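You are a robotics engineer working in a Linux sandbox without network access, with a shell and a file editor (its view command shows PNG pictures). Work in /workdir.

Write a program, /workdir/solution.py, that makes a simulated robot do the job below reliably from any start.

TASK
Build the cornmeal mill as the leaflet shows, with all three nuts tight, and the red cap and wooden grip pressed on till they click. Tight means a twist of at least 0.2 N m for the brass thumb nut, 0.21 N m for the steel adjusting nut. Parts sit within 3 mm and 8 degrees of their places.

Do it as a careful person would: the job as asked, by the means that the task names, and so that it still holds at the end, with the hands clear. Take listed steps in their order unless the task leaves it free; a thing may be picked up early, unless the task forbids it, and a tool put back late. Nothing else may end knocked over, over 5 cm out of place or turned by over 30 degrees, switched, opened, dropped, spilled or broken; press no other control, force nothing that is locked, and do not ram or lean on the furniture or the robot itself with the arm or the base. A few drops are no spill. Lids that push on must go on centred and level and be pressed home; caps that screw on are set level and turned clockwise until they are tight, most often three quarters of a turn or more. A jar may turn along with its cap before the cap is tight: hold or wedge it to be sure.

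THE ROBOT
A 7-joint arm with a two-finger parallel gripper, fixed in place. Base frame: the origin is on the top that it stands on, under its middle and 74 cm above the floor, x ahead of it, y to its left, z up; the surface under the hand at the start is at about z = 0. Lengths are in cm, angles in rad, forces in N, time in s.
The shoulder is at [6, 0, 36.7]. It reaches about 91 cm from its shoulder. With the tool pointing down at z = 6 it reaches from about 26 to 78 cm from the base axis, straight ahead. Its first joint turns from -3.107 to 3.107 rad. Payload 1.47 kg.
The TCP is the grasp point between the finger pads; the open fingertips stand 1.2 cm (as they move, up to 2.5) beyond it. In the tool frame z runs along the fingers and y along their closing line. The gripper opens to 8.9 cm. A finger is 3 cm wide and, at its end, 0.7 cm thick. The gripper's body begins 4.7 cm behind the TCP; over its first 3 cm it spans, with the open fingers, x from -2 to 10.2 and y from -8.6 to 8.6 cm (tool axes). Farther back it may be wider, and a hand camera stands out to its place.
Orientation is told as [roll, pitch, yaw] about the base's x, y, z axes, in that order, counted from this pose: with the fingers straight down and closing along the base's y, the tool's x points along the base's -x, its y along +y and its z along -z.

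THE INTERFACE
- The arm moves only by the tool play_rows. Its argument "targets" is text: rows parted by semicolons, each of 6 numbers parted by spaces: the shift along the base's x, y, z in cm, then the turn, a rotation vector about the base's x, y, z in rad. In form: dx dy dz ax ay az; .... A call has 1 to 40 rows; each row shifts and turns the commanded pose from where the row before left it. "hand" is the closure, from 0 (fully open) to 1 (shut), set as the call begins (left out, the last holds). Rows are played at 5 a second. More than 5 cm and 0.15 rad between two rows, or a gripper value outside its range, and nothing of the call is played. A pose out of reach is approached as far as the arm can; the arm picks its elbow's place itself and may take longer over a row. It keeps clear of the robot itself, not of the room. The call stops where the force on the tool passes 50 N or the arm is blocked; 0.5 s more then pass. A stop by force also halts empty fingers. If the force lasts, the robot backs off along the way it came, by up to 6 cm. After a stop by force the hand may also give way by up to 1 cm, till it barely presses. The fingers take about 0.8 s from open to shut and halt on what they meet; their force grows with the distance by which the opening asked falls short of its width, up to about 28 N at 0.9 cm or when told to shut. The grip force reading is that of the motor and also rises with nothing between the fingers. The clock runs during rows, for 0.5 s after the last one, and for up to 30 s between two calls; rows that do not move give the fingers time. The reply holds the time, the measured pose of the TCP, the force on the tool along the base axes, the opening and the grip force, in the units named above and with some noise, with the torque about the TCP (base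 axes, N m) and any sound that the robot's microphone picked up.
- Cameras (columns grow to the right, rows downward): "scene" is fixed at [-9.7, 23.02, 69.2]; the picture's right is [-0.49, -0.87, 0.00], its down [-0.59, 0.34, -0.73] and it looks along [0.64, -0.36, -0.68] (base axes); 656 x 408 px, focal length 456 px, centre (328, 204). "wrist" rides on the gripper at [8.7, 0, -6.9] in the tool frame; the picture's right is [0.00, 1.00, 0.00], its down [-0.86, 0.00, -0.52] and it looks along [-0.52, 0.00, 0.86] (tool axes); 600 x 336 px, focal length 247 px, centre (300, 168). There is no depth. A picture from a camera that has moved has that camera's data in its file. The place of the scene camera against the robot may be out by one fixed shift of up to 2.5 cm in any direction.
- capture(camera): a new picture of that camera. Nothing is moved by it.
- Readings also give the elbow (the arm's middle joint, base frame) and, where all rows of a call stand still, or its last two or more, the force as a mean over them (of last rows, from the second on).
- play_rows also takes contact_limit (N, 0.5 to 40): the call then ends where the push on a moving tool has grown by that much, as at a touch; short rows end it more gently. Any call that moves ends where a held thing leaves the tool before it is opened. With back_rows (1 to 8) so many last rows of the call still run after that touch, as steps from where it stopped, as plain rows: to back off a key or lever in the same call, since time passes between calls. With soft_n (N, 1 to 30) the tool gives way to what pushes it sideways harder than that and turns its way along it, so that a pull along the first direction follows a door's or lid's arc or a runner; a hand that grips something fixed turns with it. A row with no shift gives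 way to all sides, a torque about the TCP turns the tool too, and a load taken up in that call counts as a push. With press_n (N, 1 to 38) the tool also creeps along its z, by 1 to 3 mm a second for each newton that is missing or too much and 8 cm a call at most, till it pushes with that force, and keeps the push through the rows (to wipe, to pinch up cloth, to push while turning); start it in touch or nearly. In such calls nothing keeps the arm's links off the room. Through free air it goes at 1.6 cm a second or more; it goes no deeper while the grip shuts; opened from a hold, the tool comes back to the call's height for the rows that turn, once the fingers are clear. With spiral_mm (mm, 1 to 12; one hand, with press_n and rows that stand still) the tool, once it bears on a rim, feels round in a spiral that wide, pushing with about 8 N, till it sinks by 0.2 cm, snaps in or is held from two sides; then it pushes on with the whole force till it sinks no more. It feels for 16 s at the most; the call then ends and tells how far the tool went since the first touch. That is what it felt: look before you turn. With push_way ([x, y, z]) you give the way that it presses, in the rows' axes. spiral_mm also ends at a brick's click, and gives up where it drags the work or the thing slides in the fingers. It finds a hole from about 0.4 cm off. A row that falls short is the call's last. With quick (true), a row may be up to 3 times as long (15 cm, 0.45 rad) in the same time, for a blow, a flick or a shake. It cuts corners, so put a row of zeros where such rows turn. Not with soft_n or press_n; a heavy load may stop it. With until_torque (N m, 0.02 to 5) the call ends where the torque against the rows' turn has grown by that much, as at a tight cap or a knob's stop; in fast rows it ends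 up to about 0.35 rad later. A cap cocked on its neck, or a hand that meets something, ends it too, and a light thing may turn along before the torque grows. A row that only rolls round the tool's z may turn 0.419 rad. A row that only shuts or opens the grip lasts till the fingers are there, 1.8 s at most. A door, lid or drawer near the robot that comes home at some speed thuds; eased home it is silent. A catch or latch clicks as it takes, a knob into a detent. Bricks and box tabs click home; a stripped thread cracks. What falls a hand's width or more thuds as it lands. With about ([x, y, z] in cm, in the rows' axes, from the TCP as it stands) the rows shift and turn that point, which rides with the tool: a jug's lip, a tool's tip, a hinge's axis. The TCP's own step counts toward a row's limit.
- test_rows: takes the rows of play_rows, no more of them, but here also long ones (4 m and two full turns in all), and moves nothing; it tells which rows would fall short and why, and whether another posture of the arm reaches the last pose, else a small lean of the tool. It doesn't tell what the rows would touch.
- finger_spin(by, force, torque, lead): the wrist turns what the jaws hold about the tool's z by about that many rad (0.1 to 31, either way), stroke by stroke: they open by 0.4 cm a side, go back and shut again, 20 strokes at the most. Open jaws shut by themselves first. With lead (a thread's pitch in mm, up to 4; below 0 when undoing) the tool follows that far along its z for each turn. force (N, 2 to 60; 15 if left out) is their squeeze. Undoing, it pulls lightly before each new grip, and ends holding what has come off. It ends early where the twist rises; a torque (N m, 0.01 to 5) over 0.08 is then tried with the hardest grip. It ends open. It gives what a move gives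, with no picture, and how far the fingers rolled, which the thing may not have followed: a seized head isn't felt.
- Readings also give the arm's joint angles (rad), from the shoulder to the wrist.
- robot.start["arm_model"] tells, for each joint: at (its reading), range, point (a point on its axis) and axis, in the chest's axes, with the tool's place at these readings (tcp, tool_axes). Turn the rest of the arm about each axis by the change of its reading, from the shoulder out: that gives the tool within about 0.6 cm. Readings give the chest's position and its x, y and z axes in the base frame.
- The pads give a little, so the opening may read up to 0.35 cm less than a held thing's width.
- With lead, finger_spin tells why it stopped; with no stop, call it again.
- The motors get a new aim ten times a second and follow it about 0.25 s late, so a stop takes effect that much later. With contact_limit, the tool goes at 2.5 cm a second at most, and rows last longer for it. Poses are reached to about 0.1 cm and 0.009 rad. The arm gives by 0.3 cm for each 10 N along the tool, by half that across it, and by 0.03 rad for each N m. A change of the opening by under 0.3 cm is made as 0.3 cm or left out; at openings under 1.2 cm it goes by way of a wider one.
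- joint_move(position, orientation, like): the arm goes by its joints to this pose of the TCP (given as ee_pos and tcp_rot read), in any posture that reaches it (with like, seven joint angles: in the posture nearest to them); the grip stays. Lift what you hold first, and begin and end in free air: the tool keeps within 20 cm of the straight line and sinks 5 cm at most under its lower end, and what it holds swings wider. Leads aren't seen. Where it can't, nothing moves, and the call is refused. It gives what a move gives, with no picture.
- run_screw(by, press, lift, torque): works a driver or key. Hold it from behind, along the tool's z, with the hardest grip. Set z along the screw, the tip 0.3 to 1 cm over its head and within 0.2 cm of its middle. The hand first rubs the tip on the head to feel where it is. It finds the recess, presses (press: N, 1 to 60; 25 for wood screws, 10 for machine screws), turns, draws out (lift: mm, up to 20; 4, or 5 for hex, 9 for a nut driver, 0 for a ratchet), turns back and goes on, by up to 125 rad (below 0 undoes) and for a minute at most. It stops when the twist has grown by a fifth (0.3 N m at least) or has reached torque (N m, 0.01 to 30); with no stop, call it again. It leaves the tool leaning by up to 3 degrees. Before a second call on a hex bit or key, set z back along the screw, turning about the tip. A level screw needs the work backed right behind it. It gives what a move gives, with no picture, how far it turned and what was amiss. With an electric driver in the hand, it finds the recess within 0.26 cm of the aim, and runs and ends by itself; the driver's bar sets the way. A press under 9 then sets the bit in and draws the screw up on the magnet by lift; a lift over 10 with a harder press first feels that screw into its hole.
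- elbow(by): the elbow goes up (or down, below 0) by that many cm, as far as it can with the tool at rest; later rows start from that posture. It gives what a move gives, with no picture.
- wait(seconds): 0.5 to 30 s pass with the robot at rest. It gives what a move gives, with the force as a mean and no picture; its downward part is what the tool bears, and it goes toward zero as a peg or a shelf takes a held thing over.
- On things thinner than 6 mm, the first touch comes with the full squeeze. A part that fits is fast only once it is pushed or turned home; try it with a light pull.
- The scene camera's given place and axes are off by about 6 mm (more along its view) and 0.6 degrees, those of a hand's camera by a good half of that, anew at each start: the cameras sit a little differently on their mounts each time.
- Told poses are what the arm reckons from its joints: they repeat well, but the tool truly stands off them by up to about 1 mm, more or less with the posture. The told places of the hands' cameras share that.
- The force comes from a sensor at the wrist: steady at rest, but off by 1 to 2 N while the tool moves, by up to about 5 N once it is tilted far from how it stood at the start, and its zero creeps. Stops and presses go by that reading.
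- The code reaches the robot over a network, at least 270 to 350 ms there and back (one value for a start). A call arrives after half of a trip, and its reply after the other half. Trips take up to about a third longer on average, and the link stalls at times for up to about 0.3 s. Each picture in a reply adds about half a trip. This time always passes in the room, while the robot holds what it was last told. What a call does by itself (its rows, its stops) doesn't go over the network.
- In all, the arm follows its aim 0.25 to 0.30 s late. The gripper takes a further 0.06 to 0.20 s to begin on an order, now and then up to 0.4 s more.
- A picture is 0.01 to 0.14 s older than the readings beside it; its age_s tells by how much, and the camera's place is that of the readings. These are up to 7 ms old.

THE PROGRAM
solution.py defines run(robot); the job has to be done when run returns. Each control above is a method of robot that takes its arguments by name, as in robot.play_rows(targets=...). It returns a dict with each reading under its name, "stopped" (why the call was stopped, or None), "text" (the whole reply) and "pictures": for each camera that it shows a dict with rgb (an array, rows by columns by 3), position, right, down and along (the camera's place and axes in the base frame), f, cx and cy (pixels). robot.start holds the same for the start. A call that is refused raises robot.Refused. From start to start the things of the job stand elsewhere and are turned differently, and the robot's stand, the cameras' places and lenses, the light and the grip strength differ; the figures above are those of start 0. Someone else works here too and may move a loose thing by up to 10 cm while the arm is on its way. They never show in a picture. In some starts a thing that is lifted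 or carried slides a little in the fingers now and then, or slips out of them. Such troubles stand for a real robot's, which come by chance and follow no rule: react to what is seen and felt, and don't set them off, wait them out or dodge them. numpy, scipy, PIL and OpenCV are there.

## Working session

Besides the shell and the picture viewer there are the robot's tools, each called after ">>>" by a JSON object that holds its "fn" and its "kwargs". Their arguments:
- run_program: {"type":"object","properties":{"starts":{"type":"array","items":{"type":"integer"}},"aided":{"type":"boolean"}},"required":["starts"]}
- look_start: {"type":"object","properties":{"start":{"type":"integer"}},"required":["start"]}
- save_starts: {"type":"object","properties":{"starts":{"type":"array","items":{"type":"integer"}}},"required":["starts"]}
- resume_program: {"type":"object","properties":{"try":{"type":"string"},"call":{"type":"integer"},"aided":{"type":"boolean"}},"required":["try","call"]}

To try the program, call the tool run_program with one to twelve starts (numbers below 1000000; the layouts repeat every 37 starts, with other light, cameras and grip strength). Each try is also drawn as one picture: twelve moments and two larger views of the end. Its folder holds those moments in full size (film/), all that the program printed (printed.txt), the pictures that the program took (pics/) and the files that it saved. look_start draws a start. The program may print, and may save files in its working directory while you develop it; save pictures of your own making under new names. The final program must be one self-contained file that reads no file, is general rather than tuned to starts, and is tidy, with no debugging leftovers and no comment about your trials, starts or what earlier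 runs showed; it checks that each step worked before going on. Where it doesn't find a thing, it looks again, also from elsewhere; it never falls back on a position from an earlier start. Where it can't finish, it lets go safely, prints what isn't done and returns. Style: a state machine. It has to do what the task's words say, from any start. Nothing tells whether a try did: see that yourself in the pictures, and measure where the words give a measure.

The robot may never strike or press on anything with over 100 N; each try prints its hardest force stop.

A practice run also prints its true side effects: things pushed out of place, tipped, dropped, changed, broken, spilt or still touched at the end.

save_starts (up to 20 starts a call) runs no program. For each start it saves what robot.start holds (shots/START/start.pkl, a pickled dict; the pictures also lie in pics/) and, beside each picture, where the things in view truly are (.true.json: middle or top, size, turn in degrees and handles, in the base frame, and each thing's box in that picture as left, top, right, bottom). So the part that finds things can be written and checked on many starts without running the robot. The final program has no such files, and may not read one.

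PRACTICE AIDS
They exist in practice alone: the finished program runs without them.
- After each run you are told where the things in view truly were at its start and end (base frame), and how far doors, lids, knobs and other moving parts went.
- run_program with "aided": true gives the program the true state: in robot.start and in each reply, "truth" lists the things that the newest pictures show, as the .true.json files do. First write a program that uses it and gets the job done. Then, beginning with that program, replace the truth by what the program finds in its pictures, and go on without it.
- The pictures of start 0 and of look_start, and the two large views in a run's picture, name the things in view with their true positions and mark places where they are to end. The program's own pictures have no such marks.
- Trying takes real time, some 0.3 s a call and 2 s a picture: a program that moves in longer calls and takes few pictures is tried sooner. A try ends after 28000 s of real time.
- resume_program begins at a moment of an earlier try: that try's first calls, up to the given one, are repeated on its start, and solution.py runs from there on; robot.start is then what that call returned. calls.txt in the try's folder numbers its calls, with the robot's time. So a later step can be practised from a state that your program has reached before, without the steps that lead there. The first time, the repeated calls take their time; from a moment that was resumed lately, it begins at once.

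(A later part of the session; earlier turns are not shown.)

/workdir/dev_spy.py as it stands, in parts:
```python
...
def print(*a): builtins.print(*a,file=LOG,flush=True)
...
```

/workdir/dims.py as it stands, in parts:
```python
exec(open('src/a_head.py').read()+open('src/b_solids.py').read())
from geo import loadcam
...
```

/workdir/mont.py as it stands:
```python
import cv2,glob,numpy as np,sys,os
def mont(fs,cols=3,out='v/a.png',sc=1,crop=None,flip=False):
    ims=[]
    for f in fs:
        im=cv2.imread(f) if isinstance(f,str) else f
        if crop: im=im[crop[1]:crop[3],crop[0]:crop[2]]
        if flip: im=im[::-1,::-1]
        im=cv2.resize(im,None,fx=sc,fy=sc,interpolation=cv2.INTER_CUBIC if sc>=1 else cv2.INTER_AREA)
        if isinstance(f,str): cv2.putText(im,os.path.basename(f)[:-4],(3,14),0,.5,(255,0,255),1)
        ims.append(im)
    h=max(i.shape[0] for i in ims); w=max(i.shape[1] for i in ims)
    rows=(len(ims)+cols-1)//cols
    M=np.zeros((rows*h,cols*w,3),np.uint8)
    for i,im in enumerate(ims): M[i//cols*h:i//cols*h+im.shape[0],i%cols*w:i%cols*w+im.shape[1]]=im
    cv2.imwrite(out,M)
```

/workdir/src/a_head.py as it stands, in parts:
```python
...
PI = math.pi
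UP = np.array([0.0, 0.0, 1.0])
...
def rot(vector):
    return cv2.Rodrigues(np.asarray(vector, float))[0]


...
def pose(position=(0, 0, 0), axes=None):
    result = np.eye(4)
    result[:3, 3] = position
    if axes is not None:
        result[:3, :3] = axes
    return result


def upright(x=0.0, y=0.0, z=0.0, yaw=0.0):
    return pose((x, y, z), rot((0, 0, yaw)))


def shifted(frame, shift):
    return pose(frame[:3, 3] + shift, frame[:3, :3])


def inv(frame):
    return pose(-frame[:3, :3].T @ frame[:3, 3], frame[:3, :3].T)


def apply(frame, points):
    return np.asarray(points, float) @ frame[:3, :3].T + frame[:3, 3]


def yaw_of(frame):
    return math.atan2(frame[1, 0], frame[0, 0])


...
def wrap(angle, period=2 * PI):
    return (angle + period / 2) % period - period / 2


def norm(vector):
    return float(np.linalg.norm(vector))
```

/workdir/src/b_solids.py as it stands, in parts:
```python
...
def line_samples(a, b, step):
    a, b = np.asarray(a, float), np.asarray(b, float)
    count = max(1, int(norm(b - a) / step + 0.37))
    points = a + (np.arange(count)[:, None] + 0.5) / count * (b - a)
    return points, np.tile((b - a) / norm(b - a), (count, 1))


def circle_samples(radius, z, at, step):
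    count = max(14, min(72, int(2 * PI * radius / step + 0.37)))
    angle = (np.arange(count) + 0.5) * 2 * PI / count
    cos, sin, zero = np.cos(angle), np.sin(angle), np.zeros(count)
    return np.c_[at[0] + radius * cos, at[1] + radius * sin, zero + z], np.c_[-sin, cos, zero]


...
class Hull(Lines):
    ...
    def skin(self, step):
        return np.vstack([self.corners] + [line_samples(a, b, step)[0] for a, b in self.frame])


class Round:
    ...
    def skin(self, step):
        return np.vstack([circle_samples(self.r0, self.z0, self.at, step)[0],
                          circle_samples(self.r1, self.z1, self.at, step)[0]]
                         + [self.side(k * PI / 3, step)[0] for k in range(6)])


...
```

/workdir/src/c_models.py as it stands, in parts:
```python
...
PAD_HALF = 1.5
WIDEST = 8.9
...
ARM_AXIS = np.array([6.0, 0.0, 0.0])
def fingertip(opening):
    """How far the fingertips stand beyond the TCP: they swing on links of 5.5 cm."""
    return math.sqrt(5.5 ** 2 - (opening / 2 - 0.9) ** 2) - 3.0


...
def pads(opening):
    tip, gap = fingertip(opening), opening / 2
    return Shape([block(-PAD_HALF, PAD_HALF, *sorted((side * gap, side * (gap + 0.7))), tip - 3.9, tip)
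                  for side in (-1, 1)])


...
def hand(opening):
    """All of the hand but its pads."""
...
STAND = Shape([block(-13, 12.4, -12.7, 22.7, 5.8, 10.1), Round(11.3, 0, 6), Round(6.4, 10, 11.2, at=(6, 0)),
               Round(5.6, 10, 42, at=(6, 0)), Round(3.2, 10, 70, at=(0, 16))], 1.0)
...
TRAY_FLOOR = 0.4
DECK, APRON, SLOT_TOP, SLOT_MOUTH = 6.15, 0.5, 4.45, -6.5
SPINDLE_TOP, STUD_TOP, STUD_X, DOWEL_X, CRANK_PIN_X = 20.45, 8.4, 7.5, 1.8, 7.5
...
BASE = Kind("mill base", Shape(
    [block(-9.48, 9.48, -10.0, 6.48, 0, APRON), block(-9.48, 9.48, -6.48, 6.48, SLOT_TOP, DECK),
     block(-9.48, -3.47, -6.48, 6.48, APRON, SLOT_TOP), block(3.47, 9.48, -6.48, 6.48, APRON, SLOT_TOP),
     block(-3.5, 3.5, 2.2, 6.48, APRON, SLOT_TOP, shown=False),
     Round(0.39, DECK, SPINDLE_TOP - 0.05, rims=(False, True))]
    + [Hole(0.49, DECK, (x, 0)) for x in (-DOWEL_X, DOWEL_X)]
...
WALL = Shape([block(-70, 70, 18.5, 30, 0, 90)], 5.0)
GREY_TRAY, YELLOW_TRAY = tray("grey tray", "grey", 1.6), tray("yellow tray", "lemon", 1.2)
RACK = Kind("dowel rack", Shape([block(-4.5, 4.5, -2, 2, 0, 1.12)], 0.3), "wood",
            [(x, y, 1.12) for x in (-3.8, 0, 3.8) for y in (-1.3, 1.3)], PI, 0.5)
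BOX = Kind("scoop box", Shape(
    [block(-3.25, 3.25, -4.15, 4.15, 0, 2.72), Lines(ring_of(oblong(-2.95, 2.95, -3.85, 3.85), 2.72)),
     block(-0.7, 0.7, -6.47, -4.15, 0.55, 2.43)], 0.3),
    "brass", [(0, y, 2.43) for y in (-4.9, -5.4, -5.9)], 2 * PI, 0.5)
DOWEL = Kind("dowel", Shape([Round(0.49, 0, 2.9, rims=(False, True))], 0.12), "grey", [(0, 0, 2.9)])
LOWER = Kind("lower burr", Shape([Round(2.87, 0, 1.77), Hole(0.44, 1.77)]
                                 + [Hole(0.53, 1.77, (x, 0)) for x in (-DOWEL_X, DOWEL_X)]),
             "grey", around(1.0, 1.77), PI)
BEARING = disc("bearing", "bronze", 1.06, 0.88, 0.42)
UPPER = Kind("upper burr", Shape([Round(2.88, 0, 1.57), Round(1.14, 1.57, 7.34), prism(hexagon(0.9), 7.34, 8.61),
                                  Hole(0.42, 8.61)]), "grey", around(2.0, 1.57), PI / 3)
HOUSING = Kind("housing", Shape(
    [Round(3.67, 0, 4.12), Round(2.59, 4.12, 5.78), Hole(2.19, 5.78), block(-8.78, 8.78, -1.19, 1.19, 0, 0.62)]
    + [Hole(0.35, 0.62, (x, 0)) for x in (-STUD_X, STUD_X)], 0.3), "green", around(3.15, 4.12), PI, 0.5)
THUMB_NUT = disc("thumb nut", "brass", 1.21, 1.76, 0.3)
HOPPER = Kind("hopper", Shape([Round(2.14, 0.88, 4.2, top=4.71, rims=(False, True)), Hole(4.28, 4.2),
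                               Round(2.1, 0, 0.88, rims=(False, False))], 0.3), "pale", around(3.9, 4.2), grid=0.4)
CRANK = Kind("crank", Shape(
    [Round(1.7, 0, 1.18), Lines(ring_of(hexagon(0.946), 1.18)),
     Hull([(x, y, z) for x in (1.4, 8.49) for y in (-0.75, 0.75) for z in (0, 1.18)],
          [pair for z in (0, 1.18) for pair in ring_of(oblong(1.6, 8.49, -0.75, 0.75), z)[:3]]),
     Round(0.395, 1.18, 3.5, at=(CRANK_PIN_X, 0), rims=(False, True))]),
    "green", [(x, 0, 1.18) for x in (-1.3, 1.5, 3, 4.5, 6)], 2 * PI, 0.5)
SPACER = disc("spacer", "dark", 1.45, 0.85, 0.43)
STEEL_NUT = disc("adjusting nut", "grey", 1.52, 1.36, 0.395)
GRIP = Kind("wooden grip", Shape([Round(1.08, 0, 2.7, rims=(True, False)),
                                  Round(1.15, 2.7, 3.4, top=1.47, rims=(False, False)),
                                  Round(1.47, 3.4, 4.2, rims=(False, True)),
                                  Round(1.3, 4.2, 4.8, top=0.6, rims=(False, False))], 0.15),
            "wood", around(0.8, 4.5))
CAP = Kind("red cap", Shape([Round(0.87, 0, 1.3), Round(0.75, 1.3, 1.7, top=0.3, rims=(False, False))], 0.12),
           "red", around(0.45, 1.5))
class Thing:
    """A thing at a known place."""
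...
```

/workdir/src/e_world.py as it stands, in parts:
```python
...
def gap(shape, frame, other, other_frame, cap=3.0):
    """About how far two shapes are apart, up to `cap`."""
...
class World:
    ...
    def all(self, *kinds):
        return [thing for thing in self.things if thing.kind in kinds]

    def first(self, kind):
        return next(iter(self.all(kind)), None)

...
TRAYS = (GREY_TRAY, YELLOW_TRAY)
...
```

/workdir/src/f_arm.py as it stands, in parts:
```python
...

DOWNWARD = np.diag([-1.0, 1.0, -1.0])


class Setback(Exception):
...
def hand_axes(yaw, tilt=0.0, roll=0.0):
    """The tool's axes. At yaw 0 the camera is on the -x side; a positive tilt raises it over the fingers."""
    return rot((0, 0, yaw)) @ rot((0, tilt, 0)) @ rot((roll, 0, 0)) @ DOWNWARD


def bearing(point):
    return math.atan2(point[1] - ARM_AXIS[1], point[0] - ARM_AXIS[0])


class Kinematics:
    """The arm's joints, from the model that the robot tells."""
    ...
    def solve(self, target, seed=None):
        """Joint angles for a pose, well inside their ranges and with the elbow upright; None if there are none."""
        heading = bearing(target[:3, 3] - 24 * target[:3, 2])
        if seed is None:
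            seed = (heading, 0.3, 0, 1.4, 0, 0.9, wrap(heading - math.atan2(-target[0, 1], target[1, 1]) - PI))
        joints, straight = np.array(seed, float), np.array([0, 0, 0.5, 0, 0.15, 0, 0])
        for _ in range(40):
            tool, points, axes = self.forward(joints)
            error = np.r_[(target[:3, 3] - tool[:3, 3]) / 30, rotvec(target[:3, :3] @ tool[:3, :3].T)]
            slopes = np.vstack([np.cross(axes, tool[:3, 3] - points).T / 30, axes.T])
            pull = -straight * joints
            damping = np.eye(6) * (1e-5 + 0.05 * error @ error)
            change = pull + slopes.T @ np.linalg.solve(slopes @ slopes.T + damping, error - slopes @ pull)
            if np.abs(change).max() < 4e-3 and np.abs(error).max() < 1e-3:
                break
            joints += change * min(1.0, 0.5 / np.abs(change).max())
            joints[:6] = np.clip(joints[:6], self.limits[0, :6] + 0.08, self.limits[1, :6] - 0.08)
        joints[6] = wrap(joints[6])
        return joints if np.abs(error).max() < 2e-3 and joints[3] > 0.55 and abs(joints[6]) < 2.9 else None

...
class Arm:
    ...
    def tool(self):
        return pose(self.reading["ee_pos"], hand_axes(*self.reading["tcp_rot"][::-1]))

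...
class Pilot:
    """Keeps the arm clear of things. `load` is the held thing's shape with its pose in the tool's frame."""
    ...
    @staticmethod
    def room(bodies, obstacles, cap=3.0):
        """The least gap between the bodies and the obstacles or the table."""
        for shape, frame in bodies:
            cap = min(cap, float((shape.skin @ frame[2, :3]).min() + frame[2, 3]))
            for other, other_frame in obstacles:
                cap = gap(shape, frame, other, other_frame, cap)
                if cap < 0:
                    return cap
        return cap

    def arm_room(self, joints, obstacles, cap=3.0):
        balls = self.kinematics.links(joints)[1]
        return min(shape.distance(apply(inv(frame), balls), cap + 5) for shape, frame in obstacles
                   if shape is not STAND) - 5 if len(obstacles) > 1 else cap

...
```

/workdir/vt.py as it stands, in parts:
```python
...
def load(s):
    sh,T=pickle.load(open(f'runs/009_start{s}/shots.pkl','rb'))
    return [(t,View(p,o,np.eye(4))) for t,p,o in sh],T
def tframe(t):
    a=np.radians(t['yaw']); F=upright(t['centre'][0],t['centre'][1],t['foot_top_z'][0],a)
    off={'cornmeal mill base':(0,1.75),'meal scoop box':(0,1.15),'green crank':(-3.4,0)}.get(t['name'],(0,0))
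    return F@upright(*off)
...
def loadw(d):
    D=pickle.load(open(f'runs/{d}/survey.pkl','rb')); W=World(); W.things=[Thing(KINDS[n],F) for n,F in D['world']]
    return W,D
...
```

View /workdir/v/a.png

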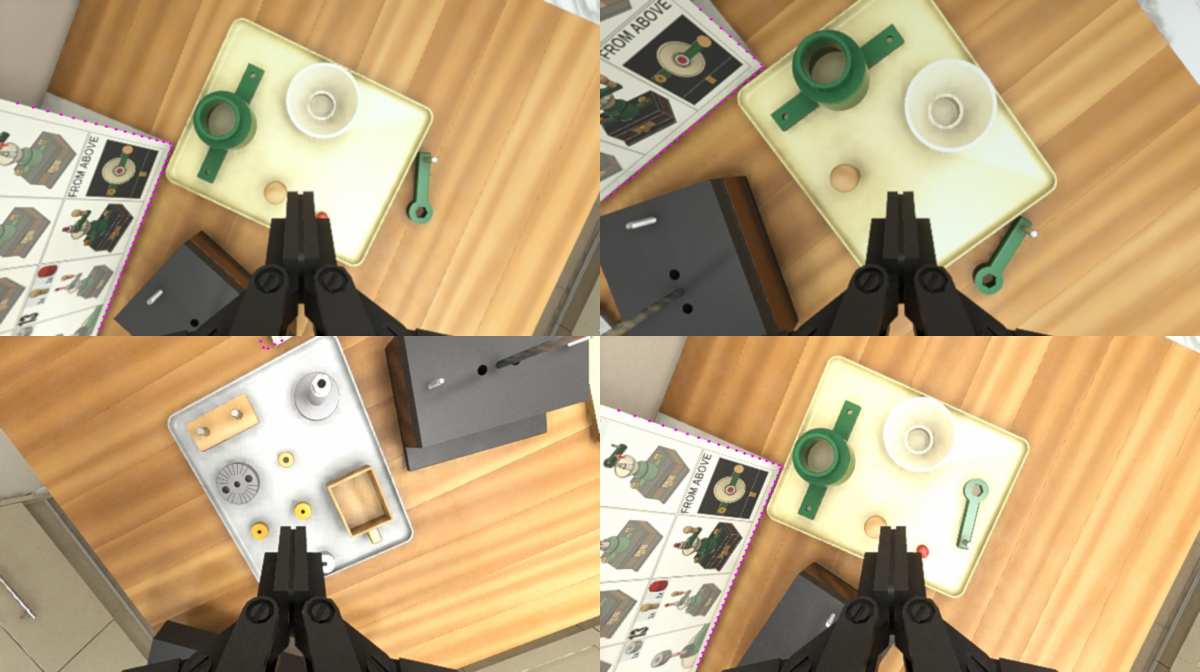

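```bash
cd /workdir && python3 - <<'E'
s=open('src/b_solids.py').read()
s=s.replace("return np.vstack([self.corners] + [line_samples(a, b, step)[0] for a, b in self.frame])","return np.vstack([self.corners, self.corners.mean(0)] + [line_samples(a, b, step)[0] for a, b in self.frame])")
s=s.replace('''                          circle_samples(self.r1, self.z1, self.at, step)[0]]
''','''                          circle_samples(self.r1, self.z1, self.at, step)[0], [*self.at, (self.z0 + self.z1) / 2]]
''')
open('src/b_solids.py','w').write(s)
E
cat > src/g_plan.py <<'E'
# ---------------------------------------------------------------- how things are held

TURNS = 24


class Grasp:
    """The tool's pose in a thing's frame. The hand comes and goes along `way`; `loose` is the opening for that."""

    def __init__(self, frame, width, cost, way=UP, slack=1.4):
        self.frame, self.width, self.cost, self.way = frame, width, cost, np.asarray(way, float)
        self.loose = round(min(WIDEST, width + slack), 1)


def side_grasps(width, low, tilts, loss=0.4, at=(0, 0), turns=range(TURNS)):
    """Rings of grasps on an upright wall, one ring for each tilt, the best first. The pads reach down to the
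    height `low`; tilted, they hold nearer to their lowest corner, so as to lose at most `loss` of the wall."""
    rings = []
    for rank, tilt in enumerate(tilts):
        inset = min(PAD_HALF, loss / max(abs(math.sin(tilt)), 1e-6))
        touch = np.array([-math.copysign(PAD_HALF - inset, tilt), 0, fingertip(width)])
        spot = np.array([*at, low + inset * abs(math.sin(tilt))])
        axes = {turn: hand_axes(2 * PI * turn / TURNS, tilt) for turn in turns}
        rings.append({turn: Grasp(pose(spot - axes[turn] @ touch, axes[turn]), width, 0.25 * rank) for turn in turns})
    return rings


def rim_grasps():
    """Grasps on the hopper's sloping wall, with one finger inside it."""
    slope, rings = math.atan2(4.71 - 2.14, 4.2 - 0.88), []
    for side in (-1, 1):
        axes = hand_axes(0, 0, -side * slope)
        frame = pose(np.array([0, side * 4.52, 4.2]) + axes[:, 2] * (1.7 - fingertip(0.4)), axes)
        ring = {turn: upright(yaw=2 * PI * turn / TURNS) @ frame for turn in range(TURNS)}
        rings.append({turn: Grasp(tool, 0.4, 0.0, -tool[:3, 2], 1.8) for turn, tool in ring.items()})
    return rings


ANY_TILT = (0.0, 0.25, -0.25, 0.5, -0.45, 0.7)
STEEP = (0.6, 0.55, 0.65, 0.5, 0.7)
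ACROSS_CRANK = [turn for turn in range(TURNS) if turn % 12 in (11, 0, 1)]
GRASPS = {
    BOX: side_grasps(1.4, 0.75, ANY_TILT[:4], 1.5, (0, -6.05), (6, 18)),
    DOWEL: side_grasps(0.98, 1.65, (0.5, 0.6, 0.4, -0.5)),
    LOWER: side_grasps(5.74, 0.3, STEEP),
    BEARING: side_grasps(2.12, 0.13, STEEP, 0.22),
    UPPER: side_grasps(2.28, 5.3, (0.0, 0.5, 0.6), 1.0),
    HOUSING: side_grasps(5.18, 4.3, STEEP),
    THUMB_NUT: side_grasps(2.42, 0.45, ANY_TILT[:1]),
    HOPPER: rim_grasps(),
    CRANK: side_grasps(3.4, 0.15, ANY_TILT, 0.3, turns=ACROSS_CRANK),
    SPACER: side_grasps(2.9, 0.13, ANY_TILT, 0.22),
    STEEL_NUT: side_grasps(3.04, 0.3, ANY_TILT[:1]),
    GRIP: side_grasps(2.94, 2.4, ANY_TILT, 1.0),
    CAP: side_grasps(1.74, 0.35, ANY_TILT),
}
SHIFTING_GRASPS = {
    BOX: side_grasps(6.5, 1.0, ANY_TILT, 0.8, turns=(6, 18)),
    LOWER: side_grasps(5.74, 0.3, ANY_TILT),
    BEARING: side_grasps(2.12, 0.13, ANY_TILT, 0.22),
    UPPER: side_grasps(2.28, 5.3, ANY_TILT, 1.0),
    HOUSING: side_grasps(5.18, 4.3, ANY_TILT + (0.85,)),
    THUMB_NUT: side_grasps(2.42, 0.3, ANY_TILT),
    CRANK: side_grasps(0.79, 1.5, ANY_TILT, 0.6, (CRANK_PIN_X, 0)),
    STEEL_NUT: side_grasps(3.04, 0.2, ANY_TILT),
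}


class Step:
    """One part of the leaflet: its seat on the base, and the heights of its foot at which it meets a guide on its
    way down. It may be let go `short` above its seat; `finish` names the state that makes it fast."""

    def __init__(self, kind, seat, gates, finish=None, short=0.0):
        self.kind, self.seat, self.gates, self.finish, self.short = kind, seat, gates, finish, short


LOWER_TOP = DECK + 1.77
UPPER_FOOT = LOWER_TOP + 0.88
UPPER_TOP, SHOULDER, HOUSING_TOP = UPPER_FOOT + 8.61, UPPER_FOOT + 7.34, DECK + 5.78
DOWEL_FOOT = 4.65
STEPS = (
    [Step(BOX, upright(0, SLOT_MOUTH + 4.15, APRON), (), "push")]
    + [Step(DOWEL, upright(x, 0, DOWEL_FOOT), (DECK,)) for x in (-DOWEL_X, DOWEL_X)]
    + [Step(LOWER, upright(0, 0, DECK), (SPINDLE_TOP, DOWEL_FOOT + 3), short=0.7),
       Step(BEARING, upright(0, 0, LOWER_TOP), (SPINDLE_TOP,)),
       Step(UPPER, upright(0, 0, UPPER_FOOT), (SPINDLE_TOP,)),
       Step(HOUSING, upright(0, 0, DECK), (SPINDLE_TOP, UPPER_FOOT + 1.57, STUD_TOP))]
    + [Step(THUMB_NUT, upright(x, 0, DECK + 0.62), (STUD_TOP,), "screw") for x in (-STUD_X, STUD_X)]
    + [Step(HOPPER, upright(0, 0, HOUSING_TOP - 0.88), (SPINDLE_TOP, HOUSING_TOP)),
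       Step(CRANK, upright(0, 0, SHOULDER), (SPINDLE_TOP, UPPER_TOP)),
       Step(SPACER, upright(0, 0, UPPER_TOP), (SPINDLE_TOP,)),
       Step(STEEL_NUT, upright(0, 0, UPPER_TOP + 0.85), (SPINDLE_TOP,), "screw"),
       Step(GRIP, upright(CRANK_PIN_X, 0, SHOULDER + 1.2), (SHOULDER + 3.5,), "press"),
       Step(CAP, upright(0, 0, SPINDLE_TOP - 0.8), (SPINDLE_TOP,), "press")])


def box_poses(depth):
    """The box's poses on the base as it goes in nose first, clear of a tray's rim, and is set level."""
    def nose_at(inside, height, dip):
        return pose((0, SLOT_MOUTH + inside, height), rot((-dip, 0, 0))) @ upright(0, -4.15)
    return [nose_at(-0.6, APRON + 0.65, 0.17), nose_at(depth, APRON + 0.15, min(0.17, 0.8 / depth)),
            nose_at(depth, APRON + 0.05, 0.0)]


class Plan:
    """A grasp, and the poses through which the held thing goes to where it is let go."""

    def __init__(self, grasp, poses, parking=False):
        self.grasp, self.poses, self.parking = grasp, poses, parking


class Planner:
    """Chooses grasps that the arm reaches, clear of everything, both where a thing is and where it goes."""

    def __init__(self, pilot):
        self.pilot, self.world, self.kinematics = pilot, pilot.world, pilot.kinematics

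    def strain(self, tool, openings, obstacles, rise=6.0):
        """How awkward a pose of the tool is, and the rise from it; infinite if it can't be taken."""
        joints = self.kinematics.solve(tool)
        if joints is None or self.kinematics.solve(shifted(tool, rise * UP), joints) is None:
            return math.inf
        room = min(1.0, self.pilot.arm_room(joints, obstacles) - 0.5)
        for opening in openings:
            if room > 0.2:
                room = self.pilot.room([(hand(opening), tool), (pads(opening), shifted(tool, UP))], obstacles, room)
        if room > 0.2:
            walls = [(shape, frame) for shape, frame in obstacles if frame[2, 3] < 3 and shape is not BASE.shape]
            room = self.pilot.room([(pads(max(openings)), tool)], walls, room, table=False)
        if room <= 0.2:
            return math.inf
        return (1.5 * (1 - room) + 0.4 * max(0, abs(joints[6]) - 1.8) + max(0, 0.8 - joints[3])
                + max(0, joints[3] - 2.8) + max(0, abs(joints[4]) - 1.0))

    def pick_strain(self, kind, frame, grasp, but):
        obstacles = self.pilot.obstacles(but)
        own = [] if kind is HOPPER else [(kind.shape, frame)]
        return self.strain(frame @ grasp.frame, (grasp.loose,), obstacles + own)

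    def put_strain(self, kind, poses, grasp, but):
        obstacles, total = self.pilot.obstacles(but), 0.0
        for frame in poses[::-1]:
            openings = (round(grasp.width, 1), grasp.loose) if frame is poses[-1] else (round(grasp.width, 1),)
            total = max(total, self.strain(frame @ grasp.frame, openings, obstacles, 3.0))
            if total == math.inf:
                break
        return total

    def best(self, kind, frame, rings, poses, period, but, but_at_goal=None):
        """The cheapest grasp that takes a thing from `frame` through the poses, which may be turned by any multiple
        of `period`. Returns the cost and the plan."""
        def wrist(tool):
            return abs(wrap(bearing(tool[:3, 3]) - math.atan2(-tool[0, 1], tool[1, 1]) - PI))

        def turned(change):
            return [each @ upright(yaw=2 * PI * change / TURNS) for each in poses]

        stride, options, known = max(1, round(period * TURNS / (2 * PI))), [], {}
        for number, ring in enumerate(rings):
            for turn, grasp in ring.items():
                for change in range(0, TURNS, stride):
                    twists = wrist(frame @ grasp.frame), wrist(turned(change)[-1] @ grasp.frame)
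                    options.append((grasp.cost + 0.05 * sum(twists), number, turn, change))
        least, plan = math.inf, None
        for cost, number, turn, change in sorted(options):
            if cost >= least - 0.1:
                break
            grasp, start, goal = rings[number][turn], ("pick", number, turn), ("put", number, (turn + change) % TURNS)
            if start not in known:
                known[start] = self.pick_strain(kind, frame, grasp, but)
            if cost + known[start] < least and goal not in known:
                known[goal] = self.put_strain(kind, turned(change), grasp, but_at_goal or but)
            if cost + known[start] + known.get(goal, math.inf) < least:
                least, plan = cost + known[start] + known[goal], Plan(grasp, turned(change))
        return least, plan

    def to_seat(self, thing, frame, step):
        """The plan that takes a thing from `frame` to the step's seat, or None."""
        base = self.world.first(BASE).frame
        if step.kind is BOX:
            routes = [[base @ each for each in box_poses(depth)] for depth in (6.5, 5.6, 4.7)]
            routes = [poses for poses in routes if self.box_fits(thing, poses)]
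        else:
            heights = step.gates[0] + 0.5 - step.seat[2, 3], step.short
            routes = [[shifted(base @ step.seat, height * UP) for height in heights]]
        plans = (self.best(step.kind, frame, GRASPS[step.kind], poses, step.kind.period, (thing,))[1]
                 for poses in routes)
        return next(filter(None, plans), None)

    def box_fits(self, box, poses):
        others = self.pilot.obstacles((box, self.world.first(BASE)))
        return all(self.pilot.room([(BOX.shape, frame)], others, table=False) > 0.15 for frame in poses)

    def free_spots(self, thing):
        """Poses on the trays where a thing has room, the roomiest and handiest first."""
        others, kind, spots = self.pilot.obstacles((thing,)), thing.kind, []
        yaws = np.arange(0, kind.period, PI / 4) if kind.period > 1.1 else [yaw_of(thing.frame)]
        for tray_ in self.world.all(*TRAYS):
            for x in (-8, -4, 0, 4, 8):
                for y in (-10, -5, 0, 5, 10):
                    for yaw in yaws:
                        middle = apply(tray_.frame, (x, y, TRAY_FLOOR))
                        frame = upright(*middle, yaw) @ upright(*-kind.shape.middle[:2])
                        room = self.pilot.room([(kind.shape, frame)], others, 4.0, table=False)
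                        if room > 1.0:
                            spots.append((abs(norm(middle - ARM_AXIS) - 48) / 10 - room / 2, len(spots), frame))
        return [frame for _, _, frame in sorted(spots)]

    def parking(self, thing, step):
        """The plan that sets a thing down where it can be taken to its seat from, or None."""
        rings = SHIFTING_GRASPS.get(thing.kind, []) + GRASPS[thing.kind]
        rings = [{turn: grasp for turn, grasp in ring.items()
                  if self.pick_strain(thing.kind, thing.frame, grasp, (thing,)) < math.inf} for ring in rings]
        for spot in self.free_spots(thing)[:60]:
            plan = self.best(thing.kind, thing.frame, rings, [spot], thing.kind.period, (thing,))[1]
            if plan and self.to_seat(thing, plan.poses[-1], step):
                return Plan(plan.grasp, plan.poses, parking=True)
        return None


E
python3 - <<'E'
s=open('/workdir/src/f_arm.py').read()
s=s.replace('''    def room(bodies, obstacles, cap=3.0):
        """The least gap between the bodies and the obstacles or the table."""
        for shape, frame in bodies:
            cap = min(cap, float((shape.skin @ frame[2, :3]).min() + frame[2, 3]))
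''','''    def room(bodies, obstacles, cap=3.0, table=True):
        """The least gap, up to `cap`, between the bodies and the obstacles or the table."""
        for shape, frame in bodies:
            if table:
                cap = min(cap, float((shape.skin @ frame[2, :3]).min() + frame[2, 3]))
''')
open('/workdir/src/f_arm.py','w').write(s)
E
cat > t7.py <<'E'
from vt import *
def desc(p,F):
    T=F@p.grasp.frame; q=K.solve(T); q2=K.solve(p.poses[-1]@p.grasp.frame)
    return 'tilt %.2f q7 %.1f>%.1f'%(math.asin(T[2,0]),q[6],q2[6])
for d in sys.argv[1:]:
    W,D=loadw(d); K=Kinematics(D['start']); P=Planner(Pilot(None,K,W)); base=W.first(BASE).frame
    tr=[tframe(t) for t in D['truth'] if 'adjusting' in t['name']][0]; W.first(STEEL_NUT).frame=tr
    rack=W.first(RACK); W.things+=[Thing(DOWEL,rack.frame@upright(x,0,.3)) for x in (-2.5,2.5)]
    out=[]
    for st in STEPS:
        t0=time.time(); th=[t for t in W.all(st.kind) if not t.fitted][0]
        p=P.to_seat(th,th.frame,st); s=''
        if p is None:
            p=P.parking(th,st)
            if p: s='PARK(%s at %s) '%(desc(p,th.frame),p.poses[-1][:2,3].round()); th.frame=p.poses[-1]; p=P.to_seat(th,th.frame,st)
        out.append('%s %s%s %.0fs'%(st.kind.name[:9],s,desc(p,th.frame) if p else 'NONE',time.time()-t0))
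        th.frame=base@st.seat; th.fitted=True
    print(d,' | '.join(out),flush=True)
E
export OMP_NUM_THREADS=1 OPENBLAS_NUM_THREADS=1; (timeout 550 python3 t7.py 010_start{0,2,13} > /tmp/o1 2>&1 &  timeout 550 python3 t7.py 010_start{15,16,18} > /tmp/o2 2>&1; wait); cat /tmp/o1 /tmp/o2
```

```text
010_start0 scoop box tilt 0.00 q7 2.3>2.3 0s | dowel NONE 41s | dowel NONE 40s | lower bur tilt 0.60 q7 -2.9>0.1 1s | bearing tilt 0.60 q7 -0.5>-0.0 1s | upper bur tilt 0.50 q7 0.1>0.0 1s | housing tilt 0.60 q7 -0.5>0.0 1s | thumb nut tilt -0.00 q7 0.8>0.4 0s | thumb nut tilt -0.00 q7 0.0>0.2 0s | hopper tilt 0.00 q7 0.0>0.7 1s | crank tilt 0.25 q7 0.4>-2.3 0s | spacer tilt -0.25 q7 -0.1>0.0 1s | adjusting PARK(tilt -0.25 q7 -0.1>0.2 at [47. 14.]) tilt 0.00 q7 -0.0>0.1 2s | wooden gr tilt -0.00 q7 0.2>-0.0 0s | red cap tilt 0.25 q7 -0.6>0.1 1s
010_start2 scoop box tilt -0.25 q7 0.5>0.3 0s | dowel NONE 38s | dowel NONE 39s | lower bur tilt 0.60 q7 -2.8>-2.3 1s | bearing tilt 0.60 q7 0.0>-0.0 2s | upper bur tilt 0.50 q7 -0.0>0.0 1s | housing tilt 0.60 q7 1.0>-2.2 1s | thumb nut tilt -0.00 q7 0.7>-0.8 0s | thumb nut tilt -0.00 q7 -0.1>-0.5 0s | hopper tilt 0.00 q7 0.2>-0.8 1s | crank tilt 0.00 q7 0.2>1.7 0s | spacer tilt -0.25 q7 0.1>-0.1 1s | adjusting tilt 0.00 q7 -0.2>-0.1 0s | wooden gr tilt 0.00 q7 -0.1>0.0 0s | red cap tilt 0.25 q7 0.5>-0.2 1s
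010_start13 scoop box tilt -0.25 q7 0.3>0.6 0s | dowel NONE 37s | dowel NONE 38s | lower bur tilt 0.60 q7 2.9>-0.1 1s | bearing tilt 0.60 q7 -0.3>-0.0 2s | upper bur tilt 0.50 q7 -0.1>0.7 1s | housing tilt 0.60 q7 1.7>0.0 2s | thumb nut tilt -0.00 q7 -0.1>-0.2 0s | thumb nut PARK(tilt -0.25 q7 0.2>-0.2 at [41. 19.]) tilt 0.00 q7 -0.0>-0.0 2s | hopper tilt -0.00 q7 0.2>1.0 1s | crank PARK(tilt 0.00 q7 1.5>-1.4 at [35. 13.]) tilt 0.00 q7 -0.1>-0.4 2s | spacer tilt -0.45 q7 -0.1>0.3 2s | adjusting PARK(tilt -0.25 q7 -0.0>-0.1 at [41. 19.]) tilt 0.00 q7 0.1>-0.1 2s | wooden gr tilt -0.00 q7 0.2>-0.0 0s | red cap tilt 0.25 q7 -0.6>-0.2 1s
010_start15 scoop box tilt 0.00 q7 2.2>-2.0 0s | dowel NONE 41s | dowel NONE 40s | lower bur tilt 0.60 q7 -2.8>-0.6 1s | bearing tilt 0.60 q7 -0.5>0.2 1s | upper bur tilt 0.50 q7 -0.1>0.3 1s | housing tilt 0.60 q7 1.3>0.0 1s | thumb nut tilt -0.00 q7 -0.0>0.0 0s | thumb nut tilt -0.00 q7 0.8>-0.2 0s | hopper tilt -0.00 q7 -0.1>0.9 1s | crank tilt -0.00 q7 -0.5>2.3 0s | spacer tilt -0.25 q7 0.1>-0.1 1s | adjusting tilt 0.00 q7 -0.2>-0.1 0s | wooden gr tilt 0.00 q7 0.2>0.1 0s | red cap tilt 0.25 q7 -0.6>-0.1 1s
010_start16 scoop box tilt -0.25 q7 0.5>0.6 0s | dowel NONE 37s | dowel NONE 38s | lower bur tilt 0.60 q7 -2.8>-0.1 1s | bearing tilt 0.60 q7 0.0>0.0 1s | upper bur tilt 0.50 q7 -0.1>0.1 1s | housing tilt 0.60 q7 1.3>-0.1 1s | thumb nut tilt -0.00 q7 -0.1>-0.2 0s | thumb nut tilt -0.00 q7 0.7>-0.1 0s | hopper tilt -0.00 q7 0.2>-0.7 1s | crank tilt 0.25 q7 0.3>-1.0 0s | spacer tilt -0.25 q7 0.0>0.1 1s | adjusting PARK(tilt -0.25 q7 0.0>0.2 at [28. 39.]) tilt 0.00 q7 0.0>0.1 2s | wooden gr tilt -0.00 q7 -0.1>-0.1 0s | red cap tilt 0.25 q7 0.5>0.2 1s
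010_start18 scoop box tilt 0.25 q7 -0.6>2.7 0s | dowel NONE 46s | dowel NONE 46s | lower bur tilt 0.60 q7 -2.8>0.1 1s | bearing tilt 0.60 q7 0.2>-0.0 2s | upper bur tilt 0.50 q7 0.1>-0.1 1s | housing tilt 0.60 q7 -0.4>-0.0 1s | thumb nut tilt -0.00 q7 0.2>0.3 0s | thumb nut tilt -0.00 q7 0.9>0.6 0s | hopper tilt -0.00 q7 0.0>0.7 1s | crank tilt 0.00 q7 0.8>0.7 0s | spacer NONE 2s | adjusting PARK(tilt -0.25 q7 -0.0>0.3 at [23. 43.]) tilt 0.00 q7 -0.2>-0.1 2s | wooden gr tilt 0.00 q7 0.0>0.0 0s | red cap tilt 0.25 q7 0.6>-0.2 1s
```

```bash
cd /workdir && cat > t8.py <<'E'
from vt import *
def why(P,tool,opening,obst):
    q=P.kinematics.solve(tool)
    if q is None: return 'ik'
    if P.kinematics.solve(shifted(tool,6*UP),q) is None: return 'ik6'
    names={id(t.kind.shape):t.kind.name[:5] for t in P.world.things}; names[id(STAND)]='stand'; names[id(WALL)]='wall'
    r=[(P.pilot.arm_room(q,obst)-.5,'arm')]
    for sh,F in obst:
        r.append((gap(hand(opening),tool,sh,F),'h:'+names[id(sh)])); r.append((gap(pads(opening),shifted(tool,UP),sh,F),'p:'+names[id(sh)]))
        if F[2,3]<3 and sh is not BASE.shape: r.append((gap(pads(opening),tool,sh,F),'P:'+names[id(sh)]))
    m=min(r); return '%s%.2f(%.1f)'%(m[1],m[0],q[6])
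if __name__=='__main__':
    W,D=loadw('010_start18'); K=Kinematics(D['start']); P=Planner(Pilot(None,K,W)); base=W.first(BASE).frame
    rack=W.first(RACK); W.things+=[Thing(DOWEL,rack.frame@upright(x,0,.3)) for x in (-2.5,2.5)]
    th=W.first(DOWEL); print('dowel pick',[why(P,th.frame@g.frame,g.loose,P.pilot.obstacles()) for g in list(GRASPS[DOWEL][0].values())[::3]])
    print('dowel put',[why(P,base@STEPS[1].seat@g.frame,1.0,P.pilot.obstacles()) for g in list(GRASPS[DOWEL][0].values())])
    th=W.first(LOWER); print('lower',[why(P,th.frame@g.frame,g.loose,P.pilot.obstacles()) for g in list(GRASPS[LOWER][0].values())])
    for k in (LOWER,BEARING,HOUSING):
        st=[s for s in STEPS if s.kind is k][0]
        print(k.name,[[why(P,base@st.seat@upright(z=z)@r[0].frame,r[0].loose,P.pilot.obstacles()) for z in (0,.7)] for r in GRASPS[k]])
    W.things=[t for t in W.things if t.kind not in (THUMB_NUT,LOWER,BOX,BEARING)]
    th=W.first(SPACER); print(apply(inv(W.first(GREY_TRAY).frame),th.position))
    for r in GRASPS[SPACER][::2]: print('spacer',[why(P,th.frame@g.frame,g.loose,P.pilot.obstacles()) for g in list(r.values())])
E
python3 t8.py
```

```text
dowel pick ['p:dowel0.71(-2.4)', 'P:dowel0.65(-2.7)', 'ik', 'P:dowel0.65(2.7)', 'p:dowel0.71(2.4)', 'P:dowel0.65(0.7)', 'p:dowel0.71(-0.1)', 'P:dowel0.65(-2.4)']
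dowel put ['h:mill -0.92(2.0)', 'h:mill -0.85(1.8)', 'h:mill -0.79(0.3)', 'h:mill -0.71(0.1)', 'h:mill -0.68(-0.1)', 'h:mill -0.36(-0.3)', 'h:mill -0.25(-1.8)', 'h:mill -0.35(-2.0)', 'h:mill -0.28(-2.1)', 'p:mill -0.31(-2.2)', 'p:mill -0.21(-2.3)', 'p:mill -0.33(-2.4)', 'p:mill 0.12(-2.6)', 'p:mill -0.33(-2.7)', 'p:mill -0.20(-2.9)', 'ik', 'ik', 'h:mill -0.35(2.9)', 'h:mill -0.25(2.7)', 'h:mill -0.36(2.6)', 'h:mill -0.68(2.4)', 'h:mill -0.71(2.3)', 'h:mill -0.79(2.2)', 'h:mill -0.85(2.1)']
lower ['p:lower0.69(-2.7)', 'p:lower0.68(-2.7)', 'p:lower0.68(-2.8)', 'P:grey 0.50(-2.9)', 'ik', 'ik', 'ik', 'ik', 'P:grey -0.16(2.9)', 'P:grey 0.16(2.8)', 'P:grey 0.56(2.7)', 'p:lower0.68(2.7)', 'p:lower0.69(2.7)', 'p:lower0.68(2.8)', 'P:grey 0.58(2.9)', 'ik', 'P:grey -0.14(0.4)', 'P:grey -0.35(0.2)', 'P:grey -0.26(-0.1)', 'P:grey -0.10(-0.4)', 'ik', 'P:grey 0.48(-2.9)', 'p:lower0.68(-2.8)', 'p:lower0.68(-2.7)']
lower burr [['h:mill 0.32(2.3)', 'h:mill 1.02(2.2)'], ['h:mill 0.29(2.2)', 'h:mill 0.77(2.2)'], ['h:mill 0.35(2.4)', 'h:mill 0.41(2.3)'], ['h:mill 0.27(2.1)', 'h:mill 0.51(2.0)'], ['h:mill -0.27(2.4)', 'h:mill 0.22(2.4)']]
bearing [['h:mill 0.96(2.2)', 'h:mill 0.94(2.2)'], ['h:mill 0.74(2.1)', 'h:mill 0.70(2.1)'], ['h:mill 1.08(2.3)', 'h:mill 1.13(2.3)'], ['h:mill 0.39(2.0)', 'h:mill 0.36(2.0)'], ['h:mill 1.19(2.4)', 'h:mill 1.18(2.4)']]
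housing [['h:mill 1.14(2.1)', 'h:mill 1.11(2.1)'], ['h:mill 0.86(2.0)', 'h:mill 0.82(2.0)'], ['h:mill 1.32(2.2)', 'h:mill 1.41(2.2)'], ['h:mill 0.57(1.9)', 'h:mill 0.54(1.9)'], ['h:mill 1.59(2.3)', 'h:mill 1.67(2.3)']]
[ 3.505 13.216  0.4  ]
spacer ['ik6', 'ik6', 'ik6', 'ik6', 'ik', 'ik', 'ik6', 'ik6', 'ik6', 'ik6', 'ik6', 'ik6', 'ik6', 'ik6', 'ik6', 'ik6', 'ik6', 'ik6', 'ik6', 'ik6', 'ik6', 'ik6', 'ik6', 'ik6']
spacer ['h:stand-2.15(-0.1)', 'h:stand-2.15(-0.2)', 'ik6', 'ik', 'ik', 'ik', 'ik', 'ik6', 'h:stand-2.11(0.2)', 'h:stand-2.10(0.1)', 'h:stand-0.81(0.1)', 'P:grey -0.32(0.1)', 'P:grey -0.16(0.1)', 'P:grey -0.35(0.2)', 'P:grey -0.35(0.2)', 'h:stand-0.52(0.1)', 'h:stand-1.12(0.0)', 'h:stand-1.75(-0.0)', 'h:stand-2.00(-0.1)', 'h:stand-2.13(-0.2)', 'h:stand-2.11(-0.2)', 'h:stand-2.11(-0.1)', 'h:stand-1.96(-0.1)', 'h:stand-1.95(-0.1)']
spacer ['h:stand-2.13(0.0)', 'h:stand-2.13(0.0)', 'h:stand-2.13(0.0)', 'ik6', 'ik', 'ik', 'ik6', 'h:stand-2.12(-0.0)', 'h:stand-2.12(-0.0)', 'h:stand-1.43(-0.0)', 'P:grey -0.34(0.0)', 'P:grey -0.34(0.1)', 'P:grey -0.16(0.1)', 'P:grey -0.33(0.1)', 'P:grey -0.34(0.1)', 'P:grey -0.34(0.1)', 'h:stand-0.44(0.0)', 'h:stand-0.99(-0.0)', 'h:stand-1.59(-0.1)', 'h:stand-2.12(-0.1)', 'h:stand-2.12(-0.1)', 'h:stand-2.15(-0.1)', 'h:stand-2.15(-0.1)', 'h:stand-2.15(-0.0)']
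```

```bash
cd /workdir && python3 - <<'E'
s=open('src/f_arm.py').read()
s=s.replace("joints, straight = np.array(seed, float), np.array([0, 0, 0.5, 0, 0.15, 0, 0])","joints = np.array(seed, float)")
s=s.replace("            pull = -straight * joints\n","""            pull = (np.clip(joints, -EASY, EASY) - joints) * (0, 0, 0.3, 0.6, 0.15, 0, 0.6)
""")
s=s.replace("""self.limits[1, :6] - 0.08)
        joints[6] = wrap(joints[6])
""","""self.limits[1, :6] - 0.08)
            joints[6] = wrap(joints[6])
""")
s=s.replace("abs(joints[6]) < 2.9 else","abs(joints[6]) < 2.8 else")
s=s.replace("DOWNWARD = np.diag([-1.0, 1.0, -1.0])\n","DOWNWARD = np.diag([-1.0, 1.0, -1.0])\nEASY = np.array([PI, PI, 0, PI, 0, PI, 2.2])\n")
open('src/f_arm.py','w').write(s)
s=open('src/g_plan.py').read()
s=s.replace("def side_grasps(width, low, tilts, loss=0.4, at=(0, 0), turns=range(TURNS)):","def side_grasps(width, low, tilts, loss=0.4, at=(0, 0), turns=range(TURNS), most=PAD_HALF, slack=1.4):")
s=s.replace("inset = min(PAD_HALF, loss","inset = min(most, loss")
s=s.replace("DOWEL: side_grasps(0.98, 1.65, (0.5, 0.6, 0.4, -0.5)),","DOWEL: side_grasps(0.98, 1.65, (0.25, 0.35, -0.45), 1.0, most=2.2, slack=0.9),")
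s=s.replace("LOWER: side_grasps(5.74, 0.3, STEEP),","LOWER: side_grasps(5.74, 0.3, STEEP, slack=1.0),")
s=s.replace("width, 0.25 * rank) for turn in turns})","width, 0.25 * rank, UP, slack)\n                      for turn in turns})")
s=s.replace("ANY_TILT = (0.0, 0.25, -0.25, 0.5, -0.45, 0.7)","ANY_TILT = (0.0, 0.25, -0.25, 0.5, -0.45, 0.7, -0.6)")
s=s.replace("short=0.7","short=0.4")
open('src/g_plan.py','w').write(s)
E
python3 t8.py; python3 - <<'E'
from vt import *
st=pickle.load(open('shots/4/start.pkl','rb')); K=Kinematics(st)
for r in (17,20,22,25,28):
  print(r,[(lambda q: None if q is None else q[[1,3,5]].round(1).tolist())(K.solve(pose(ARM_AXIS+(r,0,z),hand_axes(PI,0)))) for z in (3,6,9,15,25,35)])
E
```

```text
dowel pick ['p:dowel0.46(-2.1)', 'p:dowel0.46(-2.5)', 'ik6', 'p:dowel0.46(2.4)', 'p:dowel0.46(2.0)', 'p:dowel0.46(1.0)', 'P:dowel0.46(-0.1)', 'p:dowel0.46(-1.2)']
dowel put ['h:mill -2.83(1.3)', 'h:mill -2.80(1.0)', 'h:mill -2.66(0.6)', 'h:mill -0.31(0.2)', 'h:mill -2.10(-0.2)', 'h:mill -0.37(-0.6)', 'h:mill -1.23(-1.0)', 'h:mill -0.36(-1.3)', 'h:mill -0.49(-1.6)', 'h:mill -0.31(-1.8)', 'p:mill -0.21(-2.0)', 'p:mill -0.34(-2.2)', 'p:mill 0.12(-2.4)', 'p:mill -0.34(-2.5)', 'p:mill -0.20(-2.7)', 'ik6', 'ik', 'h:mill -0.36(2.7)', 'h:mill -1.23(2.5)', 'h:mill -0.37(2.4)', 'h:mill -2.10(2.2)', 'h:mill -0.31(2.0)', 'h:mill -2.66(1.8)', 'h:mill -2.80(1.6)']
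lower ['p:lower0.49(-2.3)', 'p:lower0.48(-2.4)', 'p:lower0.48(-2.5)', 'P:grey 0.45(-2.6)', 'P:grey 0.24(-2.7)', 'P:grey -0.01(-2.8)', 'ik6', 'P:grey -0.14(2.7)', 'P:grey -0.07(2.6)', 'P:grey 0.26(2.5)', 'p:lower0.48(2.4)', 'p:lower0.48(2.4)', 'p:lower0.49(2.2)', 'p:lower0.48(1.9)', 'ik', 'P:grey 0.28(2.8)', 'P:grey -0.08(0.5)', 'P:grey -0.14(0.2)', 'P:grey -0.06(-0.1)', 'P:grey -0.01(-0.4)', 'P:grey 0.26(-2.8)', 'ik', 'p:lower0.48(-2.0)', 'p:lower0.48(-2.2)']
lower burr [['h:mill 0.32(2.2)', 'h:mill 1.02(2.2)'], ['h:mill 0.29(2.1)', 'h:mill 0.77(2.1)'], ['h:mill 0.35(2.3)', 'h:mill 0.41(2.3)'], ['h:mill 0.27(2.0)', 'h:mill 0.51(2.0)'], ['h:mill -0.27(2.4)', 'h:mill 0.22(2.4)']]
bearing [['h:mill 0.96(2.2)', 'h:mill 0.94(2.2)'], ['h:mill 0.74(2.1)', 'h:mill 0.70(2.0)'], ['h:mill 1.08(2.3)', 'h:mill 1.13(2.3)'], ['h:mill 0.39(1.9)', 'h:mill 0.36(1.9)'], ['h:mill 1.19(2.3)', 'h:mill 1.18(2.3)']]
housing [['h:mill 1.14(2.1)', 'h:mill 1.11(2.1)'], ['h:mill 0.86(2.0)', 'h:mill 0.82(2.0)'], ['h:mill 1.32(2.2)', 'h:mill 1.41(2.2)'], ['h:mill 0.57(1.9)', 'h:mill 0.54(1.9)'], ['h:mill 1.59(2.3)', 'h:mill 1.67(2.3)']]
[ 3.505 13.216  0.4  ]
spacer ['ik6', 'ik6', 'ik6', 'ik6', 'ik6', 'ik6', 'ik6', 'ik6', 'ik6', 'ik6', 'ik6', 'ik6', 'ik6', 'ik6', 'ik6', 'ik6', 'ik6', 'ik6', 'ik6', 'ik6', 'ik6', 'ik6', 'ik6', 'ik6']
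spacer ['h:stand-2.15(-0.1)', 'h:stand-2.15(-0.2)', 'ik6', 'ik', 'ik', 'ik', 'ik', 'ik6', 'h:stand-2.11(0.2)', 'h:stand-2.10(0.1)', 'h:stand-0.81(0.1)', 'P:grey -0.32(0.1)', 'P:grey -0.16(0.7)', 'P:grey -0.35(0.4)', 'P:grey -0.35(0.3)', 'h:stand-0.52(0.1)', 'h:stand-1.12(0.0)', 'h:stand-1.75(-0.0)', 'h:stand-2.00(-0.1)', 'h:stand-2.13(-0.3)', 'h:stand-2.11(-0.5)', 'h:stand-2.11(-0.7)', 'h:stand-1.96(-0.1)', 'h:stand-1.95(-0.1)']
spacer ['h:stand-2.13(0.0)', 'h:stand-2.13(0.0)', 'h:stand-2.13(-0.0)', 'ik6', 'ik', 'ik', 'ik6', 'h:stand-2.12(-0.0)', 'h:stand-2.12(-0.0)', 'h:stand-1.43(-0.0)', 'P:grey -0.34(0.0)', 'P:grey -0.34(0.1)', 'P:grey -0.16(0.2)', 'P:grey -0.33(0.2)', 'P:grey -0.34(0.1)', 'P:grey -0.34(0.1)', 'h:stand-0.44(0.0)', 'h:stand-0.99(-0.0)', 'h:stand-1.59(-0.1)', 'h:stand-2.12(-0.1)', 'h:stand-2.12(-0.2)', 'h:stand-2.15(-0.2)', 'h:stand-2.15(-0.1)', 'h:stand-2.15(-0.0)']
spacer ['h:stand-2.09(0.1)', 'h:stand-2.27(0.1)', 'ik6', 'ik6', 'ik', 'ik', 'ik6', 'ik6', 'h:stand-2.02(-0.1)', 'h:stand-0.75(-0.1)', 'P:grey -0.31(0.0)', 'P:grey -0.31(0.1)', 'P:grey -0.16(0.2)', 'P:grey -0.33(0.2)', 'P:grey -0.34(0.1)', 'P:grey -0.27(0.1)', 'h:stand-0.46(0.0)', 'h:stand-0.62(-0.0)', 'h:stand-0.97(-0.1)', 'h:stand-1.75(-0.1)', 'h:stand-2.06(-0.2)', 'h:stand-2.10(-0.2)', 'h:stand-2.10(-0.1)', 'h:stand-2.10(-0.0)']
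17 [None, None, None, None, [-1.2, 3.1, 1.3], [-1.2, 2.8, 1.5]]
20 [None, None, None, None, [-1.0, 3.0, 1.1], [-1.0, 2.7, 1.4]]
22 [[0.3, 3.0, -0.2], None, None, None, [-0.9, 3.0, 1.1], [-0.9, 2.7, 1.4]]
25 [[0.3, 2.9, -0.1], [0.1, 3.0, 0.0], [-0.0, 3.0, 0.2], [-0.4, 3.0, 0.5], [-0.7, 2.9, 1.0], [-0.8, 2.6, 1.3]]
28 [[0.4, 2.9, -0.1], [0.2, 2.9, 0.1], [0.0, 2.9, 0.2], [-0.3, 2.9, 0.5], [-0.6, 2.8, 0.9], [-0.7, 2.6, 1.3]]
```

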